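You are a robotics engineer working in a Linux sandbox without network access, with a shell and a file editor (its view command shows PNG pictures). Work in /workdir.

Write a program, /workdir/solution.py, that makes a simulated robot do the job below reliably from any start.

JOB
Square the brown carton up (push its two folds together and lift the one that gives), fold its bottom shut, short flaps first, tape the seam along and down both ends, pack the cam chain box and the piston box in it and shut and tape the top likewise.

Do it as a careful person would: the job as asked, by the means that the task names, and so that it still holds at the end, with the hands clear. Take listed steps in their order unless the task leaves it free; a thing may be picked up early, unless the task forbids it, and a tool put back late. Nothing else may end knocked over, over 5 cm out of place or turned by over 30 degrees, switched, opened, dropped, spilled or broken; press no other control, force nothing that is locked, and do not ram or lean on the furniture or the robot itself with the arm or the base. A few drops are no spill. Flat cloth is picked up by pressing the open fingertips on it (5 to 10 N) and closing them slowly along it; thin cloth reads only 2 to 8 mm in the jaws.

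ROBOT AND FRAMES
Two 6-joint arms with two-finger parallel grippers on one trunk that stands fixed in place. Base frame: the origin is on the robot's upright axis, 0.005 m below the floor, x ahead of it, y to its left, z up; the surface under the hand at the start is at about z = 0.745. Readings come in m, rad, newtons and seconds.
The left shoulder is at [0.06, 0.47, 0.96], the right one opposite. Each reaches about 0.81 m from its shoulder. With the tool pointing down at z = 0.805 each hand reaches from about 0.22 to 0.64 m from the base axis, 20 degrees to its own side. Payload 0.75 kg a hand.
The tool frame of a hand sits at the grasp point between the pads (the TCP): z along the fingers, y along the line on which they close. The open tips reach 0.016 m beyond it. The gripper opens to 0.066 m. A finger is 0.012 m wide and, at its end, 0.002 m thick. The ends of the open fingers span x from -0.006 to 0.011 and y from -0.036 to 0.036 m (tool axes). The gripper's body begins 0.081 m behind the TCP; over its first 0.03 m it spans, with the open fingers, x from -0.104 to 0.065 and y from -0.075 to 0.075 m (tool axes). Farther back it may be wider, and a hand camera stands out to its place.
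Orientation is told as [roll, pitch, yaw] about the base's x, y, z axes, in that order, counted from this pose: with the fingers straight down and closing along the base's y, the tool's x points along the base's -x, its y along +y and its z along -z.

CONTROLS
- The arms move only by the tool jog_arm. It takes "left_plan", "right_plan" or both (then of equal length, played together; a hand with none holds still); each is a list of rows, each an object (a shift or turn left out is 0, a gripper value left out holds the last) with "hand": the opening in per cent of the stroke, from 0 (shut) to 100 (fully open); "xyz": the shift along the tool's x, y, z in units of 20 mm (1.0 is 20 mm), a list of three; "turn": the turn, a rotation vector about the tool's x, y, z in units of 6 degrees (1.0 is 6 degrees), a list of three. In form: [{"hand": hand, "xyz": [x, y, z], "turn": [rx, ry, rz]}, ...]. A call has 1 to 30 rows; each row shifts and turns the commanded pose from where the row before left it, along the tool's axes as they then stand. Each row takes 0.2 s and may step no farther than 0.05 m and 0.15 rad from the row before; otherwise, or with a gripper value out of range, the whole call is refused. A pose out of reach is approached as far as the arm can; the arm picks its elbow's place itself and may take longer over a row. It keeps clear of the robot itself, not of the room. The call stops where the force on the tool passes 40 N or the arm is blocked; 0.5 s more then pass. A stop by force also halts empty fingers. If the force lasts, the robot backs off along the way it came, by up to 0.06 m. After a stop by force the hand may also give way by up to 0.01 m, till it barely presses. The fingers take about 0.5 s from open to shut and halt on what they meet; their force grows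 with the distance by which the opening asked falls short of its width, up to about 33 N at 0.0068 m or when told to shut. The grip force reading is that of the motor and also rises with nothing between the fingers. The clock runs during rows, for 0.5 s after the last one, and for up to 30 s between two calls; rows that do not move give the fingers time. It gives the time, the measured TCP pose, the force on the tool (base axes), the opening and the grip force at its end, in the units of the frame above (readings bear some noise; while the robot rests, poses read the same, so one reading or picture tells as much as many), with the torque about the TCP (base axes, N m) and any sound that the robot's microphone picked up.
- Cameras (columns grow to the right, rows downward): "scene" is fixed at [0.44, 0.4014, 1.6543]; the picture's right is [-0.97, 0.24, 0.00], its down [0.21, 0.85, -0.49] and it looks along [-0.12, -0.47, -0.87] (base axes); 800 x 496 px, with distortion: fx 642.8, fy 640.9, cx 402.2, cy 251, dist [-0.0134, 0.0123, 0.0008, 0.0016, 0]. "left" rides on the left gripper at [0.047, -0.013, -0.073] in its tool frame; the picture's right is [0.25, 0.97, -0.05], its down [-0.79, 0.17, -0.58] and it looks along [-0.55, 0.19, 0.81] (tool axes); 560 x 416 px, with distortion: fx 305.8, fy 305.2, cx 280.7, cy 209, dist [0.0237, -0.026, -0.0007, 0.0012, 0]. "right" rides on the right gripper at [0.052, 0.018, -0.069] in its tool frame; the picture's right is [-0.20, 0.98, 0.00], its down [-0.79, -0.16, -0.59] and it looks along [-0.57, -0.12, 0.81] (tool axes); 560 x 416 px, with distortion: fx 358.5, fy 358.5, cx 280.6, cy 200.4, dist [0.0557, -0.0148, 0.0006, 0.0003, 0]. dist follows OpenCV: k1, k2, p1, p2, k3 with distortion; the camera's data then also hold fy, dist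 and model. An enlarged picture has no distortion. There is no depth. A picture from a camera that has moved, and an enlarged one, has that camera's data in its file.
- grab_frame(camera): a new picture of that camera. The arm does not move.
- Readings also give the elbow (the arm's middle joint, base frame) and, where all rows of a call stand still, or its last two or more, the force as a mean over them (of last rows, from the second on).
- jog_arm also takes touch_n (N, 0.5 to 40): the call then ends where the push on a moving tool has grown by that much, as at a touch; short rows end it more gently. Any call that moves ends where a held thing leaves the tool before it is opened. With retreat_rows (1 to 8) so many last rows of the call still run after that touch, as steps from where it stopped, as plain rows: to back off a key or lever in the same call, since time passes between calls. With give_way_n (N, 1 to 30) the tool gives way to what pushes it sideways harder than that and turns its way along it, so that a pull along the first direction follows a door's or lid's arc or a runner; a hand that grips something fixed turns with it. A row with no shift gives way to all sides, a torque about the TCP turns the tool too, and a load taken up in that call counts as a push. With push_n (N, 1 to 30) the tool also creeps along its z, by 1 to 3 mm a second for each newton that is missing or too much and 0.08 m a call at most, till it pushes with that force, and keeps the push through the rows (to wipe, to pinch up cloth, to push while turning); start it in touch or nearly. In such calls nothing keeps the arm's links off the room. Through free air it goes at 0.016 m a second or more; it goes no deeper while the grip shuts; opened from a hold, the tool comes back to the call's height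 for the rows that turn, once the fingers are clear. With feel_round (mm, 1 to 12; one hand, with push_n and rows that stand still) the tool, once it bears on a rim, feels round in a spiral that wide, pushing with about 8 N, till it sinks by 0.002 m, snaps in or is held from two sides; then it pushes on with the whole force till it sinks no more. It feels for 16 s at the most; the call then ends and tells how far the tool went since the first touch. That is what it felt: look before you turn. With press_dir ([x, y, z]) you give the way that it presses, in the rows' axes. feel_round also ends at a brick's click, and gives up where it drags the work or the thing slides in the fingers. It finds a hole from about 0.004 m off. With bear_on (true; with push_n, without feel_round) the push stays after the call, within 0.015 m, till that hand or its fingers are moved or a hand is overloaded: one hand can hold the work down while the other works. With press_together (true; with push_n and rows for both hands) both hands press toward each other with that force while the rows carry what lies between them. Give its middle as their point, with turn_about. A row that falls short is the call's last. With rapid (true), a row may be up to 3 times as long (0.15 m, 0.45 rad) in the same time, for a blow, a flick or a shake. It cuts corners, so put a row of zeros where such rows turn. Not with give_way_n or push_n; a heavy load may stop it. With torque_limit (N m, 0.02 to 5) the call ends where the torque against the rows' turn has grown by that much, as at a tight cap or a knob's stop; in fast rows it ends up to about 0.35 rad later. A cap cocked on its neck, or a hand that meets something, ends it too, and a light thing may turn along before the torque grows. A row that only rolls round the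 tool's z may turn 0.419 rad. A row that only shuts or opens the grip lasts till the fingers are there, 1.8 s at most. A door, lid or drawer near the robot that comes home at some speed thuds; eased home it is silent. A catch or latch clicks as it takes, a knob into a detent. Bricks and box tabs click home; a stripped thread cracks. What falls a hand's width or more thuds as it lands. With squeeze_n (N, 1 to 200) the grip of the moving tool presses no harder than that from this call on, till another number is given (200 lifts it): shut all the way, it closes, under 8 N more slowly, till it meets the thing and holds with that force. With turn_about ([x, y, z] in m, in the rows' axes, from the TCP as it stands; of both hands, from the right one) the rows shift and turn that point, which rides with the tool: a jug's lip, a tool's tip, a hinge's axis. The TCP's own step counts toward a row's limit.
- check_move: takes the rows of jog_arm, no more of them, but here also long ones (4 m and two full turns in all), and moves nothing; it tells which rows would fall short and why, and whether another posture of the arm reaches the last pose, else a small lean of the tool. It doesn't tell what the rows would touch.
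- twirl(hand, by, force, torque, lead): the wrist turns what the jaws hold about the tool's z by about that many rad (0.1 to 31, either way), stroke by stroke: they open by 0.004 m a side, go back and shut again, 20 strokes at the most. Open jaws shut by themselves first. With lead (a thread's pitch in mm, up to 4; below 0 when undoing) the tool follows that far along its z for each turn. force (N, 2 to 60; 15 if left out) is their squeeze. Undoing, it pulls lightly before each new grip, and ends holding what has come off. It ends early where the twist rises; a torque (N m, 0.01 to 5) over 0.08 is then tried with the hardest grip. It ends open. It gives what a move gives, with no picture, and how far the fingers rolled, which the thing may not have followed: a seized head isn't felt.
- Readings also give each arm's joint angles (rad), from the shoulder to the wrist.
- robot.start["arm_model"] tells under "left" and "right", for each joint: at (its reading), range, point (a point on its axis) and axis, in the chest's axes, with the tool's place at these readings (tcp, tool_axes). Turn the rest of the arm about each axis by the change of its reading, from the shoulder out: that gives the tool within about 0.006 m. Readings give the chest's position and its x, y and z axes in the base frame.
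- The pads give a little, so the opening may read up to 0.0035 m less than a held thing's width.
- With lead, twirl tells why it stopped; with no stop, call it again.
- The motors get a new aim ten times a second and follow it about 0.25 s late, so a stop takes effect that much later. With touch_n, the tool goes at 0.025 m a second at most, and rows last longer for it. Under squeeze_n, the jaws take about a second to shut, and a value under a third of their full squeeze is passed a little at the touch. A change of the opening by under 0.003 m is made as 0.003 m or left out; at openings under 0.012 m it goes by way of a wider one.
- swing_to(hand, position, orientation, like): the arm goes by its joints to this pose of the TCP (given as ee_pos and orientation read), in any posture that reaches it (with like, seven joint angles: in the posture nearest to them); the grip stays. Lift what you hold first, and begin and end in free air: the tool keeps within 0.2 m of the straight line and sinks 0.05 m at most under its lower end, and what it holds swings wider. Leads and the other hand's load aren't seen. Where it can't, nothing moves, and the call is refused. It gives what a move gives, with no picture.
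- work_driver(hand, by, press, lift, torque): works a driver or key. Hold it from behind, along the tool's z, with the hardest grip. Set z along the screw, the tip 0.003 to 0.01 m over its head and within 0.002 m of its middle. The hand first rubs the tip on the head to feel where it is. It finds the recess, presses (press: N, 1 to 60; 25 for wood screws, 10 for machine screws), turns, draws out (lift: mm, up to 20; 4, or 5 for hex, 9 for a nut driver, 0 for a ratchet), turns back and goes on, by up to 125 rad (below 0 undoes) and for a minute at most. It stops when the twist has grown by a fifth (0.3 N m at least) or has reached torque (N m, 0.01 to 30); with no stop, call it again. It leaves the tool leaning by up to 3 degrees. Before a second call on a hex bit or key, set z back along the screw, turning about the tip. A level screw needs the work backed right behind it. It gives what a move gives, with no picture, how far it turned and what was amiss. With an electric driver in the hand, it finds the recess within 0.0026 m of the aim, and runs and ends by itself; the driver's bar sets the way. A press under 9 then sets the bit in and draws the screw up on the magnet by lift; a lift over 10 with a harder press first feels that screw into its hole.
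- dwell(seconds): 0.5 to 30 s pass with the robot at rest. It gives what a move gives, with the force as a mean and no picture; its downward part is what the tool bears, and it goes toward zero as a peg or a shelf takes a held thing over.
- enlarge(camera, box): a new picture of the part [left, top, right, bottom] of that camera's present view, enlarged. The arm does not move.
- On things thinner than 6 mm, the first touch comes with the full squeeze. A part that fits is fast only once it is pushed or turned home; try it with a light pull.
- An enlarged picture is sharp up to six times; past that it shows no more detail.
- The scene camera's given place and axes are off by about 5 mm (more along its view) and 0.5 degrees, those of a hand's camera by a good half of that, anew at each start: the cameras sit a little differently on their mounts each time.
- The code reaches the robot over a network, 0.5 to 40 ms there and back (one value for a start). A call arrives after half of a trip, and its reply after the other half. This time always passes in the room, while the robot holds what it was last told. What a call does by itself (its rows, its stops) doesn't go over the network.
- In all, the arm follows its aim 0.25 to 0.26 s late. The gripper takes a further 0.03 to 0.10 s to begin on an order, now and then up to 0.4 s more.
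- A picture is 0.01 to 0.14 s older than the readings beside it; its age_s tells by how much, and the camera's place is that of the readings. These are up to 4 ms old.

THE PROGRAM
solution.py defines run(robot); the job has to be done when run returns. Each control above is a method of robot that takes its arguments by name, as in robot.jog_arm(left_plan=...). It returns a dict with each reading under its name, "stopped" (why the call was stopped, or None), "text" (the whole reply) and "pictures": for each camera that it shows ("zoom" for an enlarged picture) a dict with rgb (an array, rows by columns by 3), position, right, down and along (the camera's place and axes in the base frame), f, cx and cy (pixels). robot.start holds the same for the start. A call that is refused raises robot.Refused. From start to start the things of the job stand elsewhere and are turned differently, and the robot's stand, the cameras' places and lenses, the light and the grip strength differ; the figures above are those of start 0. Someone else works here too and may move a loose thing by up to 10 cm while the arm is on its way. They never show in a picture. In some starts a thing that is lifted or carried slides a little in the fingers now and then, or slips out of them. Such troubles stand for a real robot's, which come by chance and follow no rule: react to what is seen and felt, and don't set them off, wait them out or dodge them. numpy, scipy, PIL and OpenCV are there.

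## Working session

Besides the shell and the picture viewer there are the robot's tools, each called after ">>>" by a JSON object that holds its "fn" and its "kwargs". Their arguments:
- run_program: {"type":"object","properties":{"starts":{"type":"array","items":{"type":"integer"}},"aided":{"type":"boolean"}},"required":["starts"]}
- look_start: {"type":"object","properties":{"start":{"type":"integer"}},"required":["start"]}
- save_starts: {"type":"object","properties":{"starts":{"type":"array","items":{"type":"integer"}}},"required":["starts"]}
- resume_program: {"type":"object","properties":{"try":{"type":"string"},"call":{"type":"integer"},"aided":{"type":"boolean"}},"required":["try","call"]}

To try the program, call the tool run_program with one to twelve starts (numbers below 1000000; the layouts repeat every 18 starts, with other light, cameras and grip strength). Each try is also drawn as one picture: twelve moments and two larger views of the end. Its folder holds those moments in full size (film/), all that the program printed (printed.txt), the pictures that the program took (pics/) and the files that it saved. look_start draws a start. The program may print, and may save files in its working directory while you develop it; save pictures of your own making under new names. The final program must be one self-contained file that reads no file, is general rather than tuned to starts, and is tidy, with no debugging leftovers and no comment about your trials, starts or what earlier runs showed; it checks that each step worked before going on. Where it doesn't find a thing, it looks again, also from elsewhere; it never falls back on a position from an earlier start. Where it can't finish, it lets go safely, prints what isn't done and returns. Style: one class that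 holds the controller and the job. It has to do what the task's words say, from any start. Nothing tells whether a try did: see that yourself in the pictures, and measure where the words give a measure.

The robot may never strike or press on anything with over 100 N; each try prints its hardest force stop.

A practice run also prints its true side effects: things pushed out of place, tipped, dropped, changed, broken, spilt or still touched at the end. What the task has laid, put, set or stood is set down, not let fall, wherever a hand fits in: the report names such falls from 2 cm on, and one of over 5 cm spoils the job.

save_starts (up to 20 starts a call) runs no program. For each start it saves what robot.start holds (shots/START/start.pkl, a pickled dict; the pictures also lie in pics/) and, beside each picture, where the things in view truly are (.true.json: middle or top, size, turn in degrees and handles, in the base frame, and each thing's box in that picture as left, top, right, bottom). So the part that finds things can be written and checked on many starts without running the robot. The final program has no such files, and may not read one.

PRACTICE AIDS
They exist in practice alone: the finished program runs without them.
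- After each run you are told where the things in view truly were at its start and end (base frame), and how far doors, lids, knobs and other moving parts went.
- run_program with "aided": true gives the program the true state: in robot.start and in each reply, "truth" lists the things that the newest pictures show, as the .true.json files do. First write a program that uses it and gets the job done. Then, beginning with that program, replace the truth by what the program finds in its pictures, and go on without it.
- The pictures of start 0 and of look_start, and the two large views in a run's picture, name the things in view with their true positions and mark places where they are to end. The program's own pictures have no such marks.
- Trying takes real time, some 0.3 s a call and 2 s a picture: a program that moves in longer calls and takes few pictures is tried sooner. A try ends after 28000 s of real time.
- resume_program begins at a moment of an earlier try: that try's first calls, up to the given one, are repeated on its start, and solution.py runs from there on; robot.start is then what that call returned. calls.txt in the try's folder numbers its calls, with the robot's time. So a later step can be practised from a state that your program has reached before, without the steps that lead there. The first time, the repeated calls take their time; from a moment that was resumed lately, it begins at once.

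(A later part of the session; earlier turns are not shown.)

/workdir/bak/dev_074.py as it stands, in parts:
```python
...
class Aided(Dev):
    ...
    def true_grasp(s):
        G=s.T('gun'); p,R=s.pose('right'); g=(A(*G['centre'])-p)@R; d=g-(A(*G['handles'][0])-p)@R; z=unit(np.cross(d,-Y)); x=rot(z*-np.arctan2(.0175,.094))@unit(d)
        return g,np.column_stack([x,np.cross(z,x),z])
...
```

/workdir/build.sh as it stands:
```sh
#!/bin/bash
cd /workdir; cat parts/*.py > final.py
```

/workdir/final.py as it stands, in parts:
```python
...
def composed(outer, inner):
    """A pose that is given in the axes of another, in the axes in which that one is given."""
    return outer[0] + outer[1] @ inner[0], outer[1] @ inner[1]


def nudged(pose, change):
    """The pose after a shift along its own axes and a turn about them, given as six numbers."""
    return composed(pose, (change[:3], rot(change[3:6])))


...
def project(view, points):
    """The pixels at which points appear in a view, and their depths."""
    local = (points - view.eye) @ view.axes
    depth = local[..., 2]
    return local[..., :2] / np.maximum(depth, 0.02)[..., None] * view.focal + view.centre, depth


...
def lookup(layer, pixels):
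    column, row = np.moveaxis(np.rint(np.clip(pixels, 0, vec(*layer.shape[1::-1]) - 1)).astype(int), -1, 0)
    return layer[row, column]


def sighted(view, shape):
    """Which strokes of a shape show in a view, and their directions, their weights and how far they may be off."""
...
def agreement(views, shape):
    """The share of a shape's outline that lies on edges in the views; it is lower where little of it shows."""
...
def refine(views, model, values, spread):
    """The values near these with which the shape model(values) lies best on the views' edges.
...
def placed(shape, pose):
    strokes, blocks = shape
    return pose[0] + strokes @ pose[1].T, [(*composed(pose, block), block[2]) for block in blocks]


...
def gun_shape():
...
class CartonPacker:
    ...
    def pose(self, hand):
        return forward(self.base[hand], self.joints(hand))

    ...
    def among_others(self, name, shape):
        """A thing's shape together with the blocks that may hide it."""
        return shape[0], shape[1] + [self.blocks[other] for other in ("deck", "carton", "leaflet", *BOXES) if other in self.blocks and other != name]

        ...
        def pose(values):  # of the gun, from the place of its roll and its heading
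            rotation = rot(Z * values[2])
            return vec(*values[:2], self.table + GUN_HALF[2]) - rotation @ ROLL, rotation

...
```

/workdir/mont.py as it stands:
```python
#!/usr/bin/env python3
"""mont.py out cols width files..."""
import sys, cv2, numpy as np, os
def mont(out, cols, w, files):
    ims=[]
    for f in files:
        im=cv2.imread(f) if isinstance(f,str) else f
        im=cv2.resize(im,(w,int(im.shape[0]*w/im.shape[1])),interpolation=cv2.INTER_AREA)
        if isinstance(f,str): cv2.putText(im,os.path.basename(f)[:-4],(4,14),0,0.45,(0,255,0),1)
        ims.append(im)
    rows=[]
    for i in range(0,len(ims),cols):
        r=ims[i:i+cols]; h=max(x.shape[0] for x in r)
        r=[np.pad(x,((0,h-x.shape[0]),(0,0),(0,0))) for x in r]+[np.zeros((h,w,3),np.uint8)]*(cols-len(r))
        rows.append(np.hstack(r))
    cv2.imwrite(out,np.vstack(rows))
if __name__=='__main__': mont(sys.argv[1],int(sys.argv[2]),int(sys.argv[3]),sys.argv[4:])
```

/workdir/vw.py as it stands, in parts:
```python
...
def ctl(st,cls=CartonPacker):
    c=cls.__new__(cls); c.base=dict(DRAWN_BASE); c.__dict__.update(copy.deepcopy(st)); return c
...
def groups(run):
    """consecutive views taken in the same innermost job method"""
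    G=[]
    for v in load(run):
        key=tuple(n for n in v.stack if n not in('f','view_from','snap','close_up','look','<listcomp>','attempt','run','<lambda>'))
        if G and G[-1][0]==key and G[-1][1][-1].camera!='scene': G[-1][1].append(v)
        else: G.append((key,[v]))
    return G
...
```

View /workdir/view/a.png

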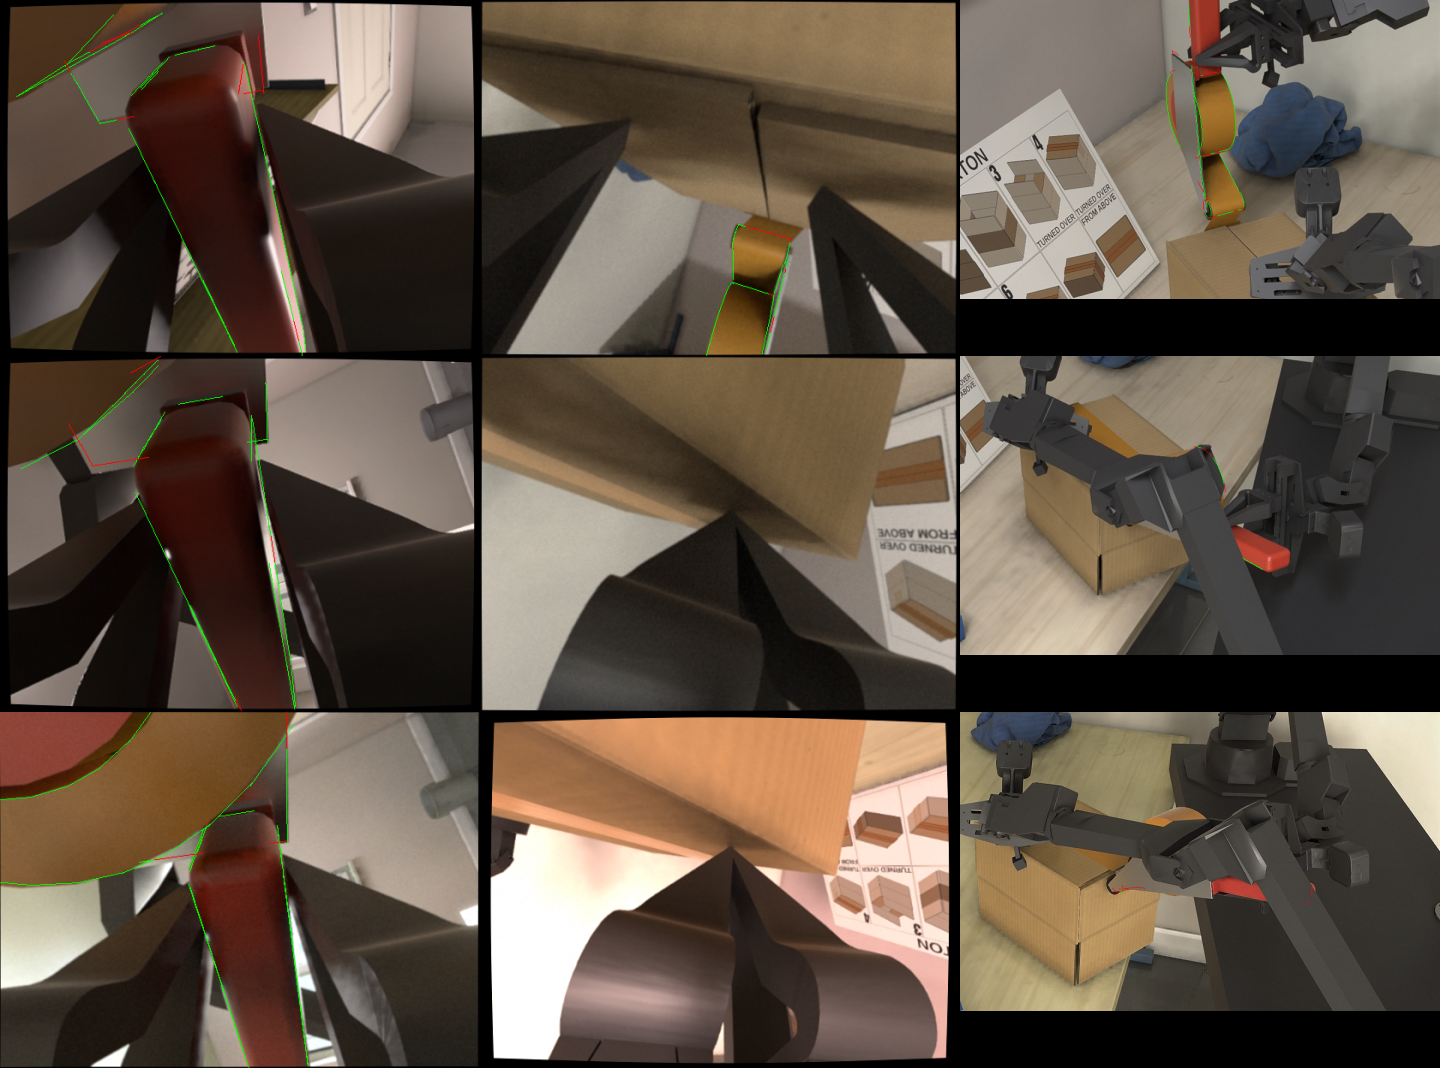

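```bash
cd /workdir && cat > t_grip.py <<'E'
"""sequential replay of find_grip: per run, roller error across the seam (gun z) at the near end, for variants"""
from vw import *
def fitv(c,views,mode):
    tool, grip = c.pose("right"), composed(c.gun_in_hand, (GUN_GRIP, np.eye(3)))
    in_hand=lambda ch: composed(nudged(grip, ch), (-GUN_GRIP, np.eye(3)))
    shape=lambda ch: c.among_others("gun", placed(gun_shape(), composed(tool, in_hand(ch))))
    spread=vec(.003,.002,0,0,0,.06); best,bf=None,0
    for pry in (0,-10,10):
        ch=refine(views,shape,vec(0,0,0,0,0,pry*DEG),spread); f=agreement(views,shape(ch))
        if f>bf+.02: best,bf=ch,f
        if bf>.7: break
    c.gun_in_hand=in_hand(best); return bf
for run in sys.argv[1:]:
    G=[g for k,g in groups(run) if 'find_grip' in k]; R=[]; H=None; F=[]
    for g,nx in zip(G,G[1:]):
        c=ctl(g[-1].st,Dev); T=c.true_grasp(); g[0].near,g[0].clear=.15,cv2.erode(g[0].filled//255,np.ones((7,7)),borderValue=0)
        e=lambda H:(H[0]+H[1]@ROLLER-T[0]-T[1]@ROLLER)*1e3
        sh=c.among_others('gun',placed(gun_shape(),composed(c.pose('right'),c.gun_in_hand))); seen=0
        for v in g[1:]: s,_,w,_=sighted(v,sh); seen+=w@lookup(v.clear,project(v,sh[0][s,0])[0])
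        if nx[0].st['reply']['time_s']-c.reply['time_s']>100: continue
        if (c.pose('right')[0]-c.middle)@c.u>-.1: H=None; F.append([*e(nx[0].st['gun_in_hand'])[1:],seen]); continue
        if H is not None: c.gun_in_hand=H
        f=fitv(c,g,0); H=c.gun_in_hand; R.append([*e(nx[0].st['gun_in_hand'])[1:],*e(H)[1:],f*100,seen])
    R=np.array(R); F=np.array(F); r=lambda a:f'{a.min():.0f}..{a.max():.0f}'
    print(run,'far z',r(F[:,1]),'seen',r(F[:,2]),'| near old y',r(R[:,0]),'z',r(R[:,1]),'planar y',r(R[:,2]),'z',r(R[:,3]),'fit',r(R[:,4]),'seen',r(R[:,5]),flush=True)
E
(python3 t_grip.py 080_start{2,9,10,11,13,17} > /tmp/o1.txt 2>&1) & (sleep 2; python3 t_grip.py 080_start15 077_start{0,1,4,6,7} 076_start3 > /tmp/o2.txt 2>&1); wait; cat /tmp/o1.txt /tmp/o2.txt
```

```text
080_start2 far z -5..-1 seen 581..1630 | near old y -1..2 z -3..1 planar y -0..5 z -3..4 fit 68..87 seen 941..1256
080_start9 far z -5..-2 seen 947..1360 | near old y -1..4 z -1..2 planar y -2..8 z -2..7 fit 51..87 seen 1042..1316
080_start10 far z -5..-2 seen 1108..1656 | near old y -2..1 z -3..-0 planar y -5..3 z -4..-0 fit 80..89 seen 1134..1248
080_start11 far z -5..1 seen 767..1311 | near old y -3..-1 z -2..1 planar y -4..8 z -2..7 fit 56..89 seen 924..1241
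080_start13 far z -4..8 seen 983..1615 | near old y -8..1 z -9..0 planar y -9..16 z -16..10 fit 45..72 seen 957..1265
080_start17 far z -6..-2 seen 710..1610 | near old y -2..2 z -10..-1 planar y -4..3 z -4..6 fit 57..78 seen 106..292
080_start15 far z -5..0 seen 782..1536 | near old y -6..4 z -18..6 planar y -5..2 z -1..11 fit 58..82 seen 12..387
077_start0 far z -5..-1 seen 1055..1604 | near old y -6..-2 z -1..9 planar y -10..-3 z 2..4 fit 70..75 seen 591..879
077_start1 far z -4..2 seen 883..1719 | near old y 1..5 z -10..-2 planar y -9..1 z -5..2 fit 56..79 seen 279..639
077_start4 far z -8..1 seen 805..1707 | near old y -0..2 z -2..1 planar y -0..3 z -2..3 fit 56..78 seen 125..389
077_start6 far z -8..-2 seen 1018..1758 | near old y -1..4 z -4..-1 planar y -1..6 z -3..2 fit 74..88 seen 370..961
077_start7 far z -2..3 seen 846..1661 | near old y -6..-4 z 1..9 planar y -6..-3 z -2..4 fit 59..80 seen 60..438
076_start3 far z -7..-1 seen 797..1426 | near old y -0..3 z -14..-4 planar y -9..1 z -2..8 fit 56..81 seen 14..434
```

```bash
cd /workdir && sed -i 's/spread=vec(.003,.002,0,0,0,.06)/spread=vec(.003,.002,.0015,.04,0,.06)/; s/if bf>.7: break/if bf>.8: break/' t_grip.py && (python3 t_grip.py 080_start{11,17} 077_start{0,1} > /tmp/o1.txt 2>&1) & (cd /workdir; sleep 3; python3 t_grip.py 080_start15 077_start{4,7} 076_start3 > /tmp/o2.txt 2>&1); wait; cat /tmp/o1.txt /tmp/o2.txt | sed 's/far.*| //'
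```

```text
080_start11 near old y -3..-1 z -2..1 planar y -3..5 z -1..9 fit 74..90 seen 924..1241
080_start17 near old y -2..2 z -10..-1 planar y -3..2 z -5..7 fit 56..77 seen 106..292
077_start0 near old y -6..-2 z -1..9 planar y -5..1 z 2..5 fit 71..78 seen 591..879
077_start1 near old y 1..5 z -10..-2 planar y 0..4 z -4..8 fit 64..77 seen 279..639
080_start15 near old y -6..4 z -18..6 planar y -14..2 z 1..15 fit 64..82 seen 12..387
077_start4 near old y -0..2 z -2..1 planar y -0..2 z -2..6 fit 58..77 seen 125..389
077_start7 near old y -6..-4 z 1..9 planar y -5..-3 z -1..11 fit 71..82 seen 60..438
076_start3 near old y -0..3 z -14..-4 planar y -3..2 z -2..10 fit 57..83 seen 14..434
```

```bash
cd /workdir && wc -l parts/* && cat build.sh
```

```text
  241 parts/00_head.py
  265 parts/05_pictures.py
  262 parts/10_motion.py
  121 parts/15_cameras.py
  283 parts/20_vision.py
  567 parts/30_job.py
 1739 total
#!/bin/bash
cd /workdir; cat parts/*.py > final.py
```

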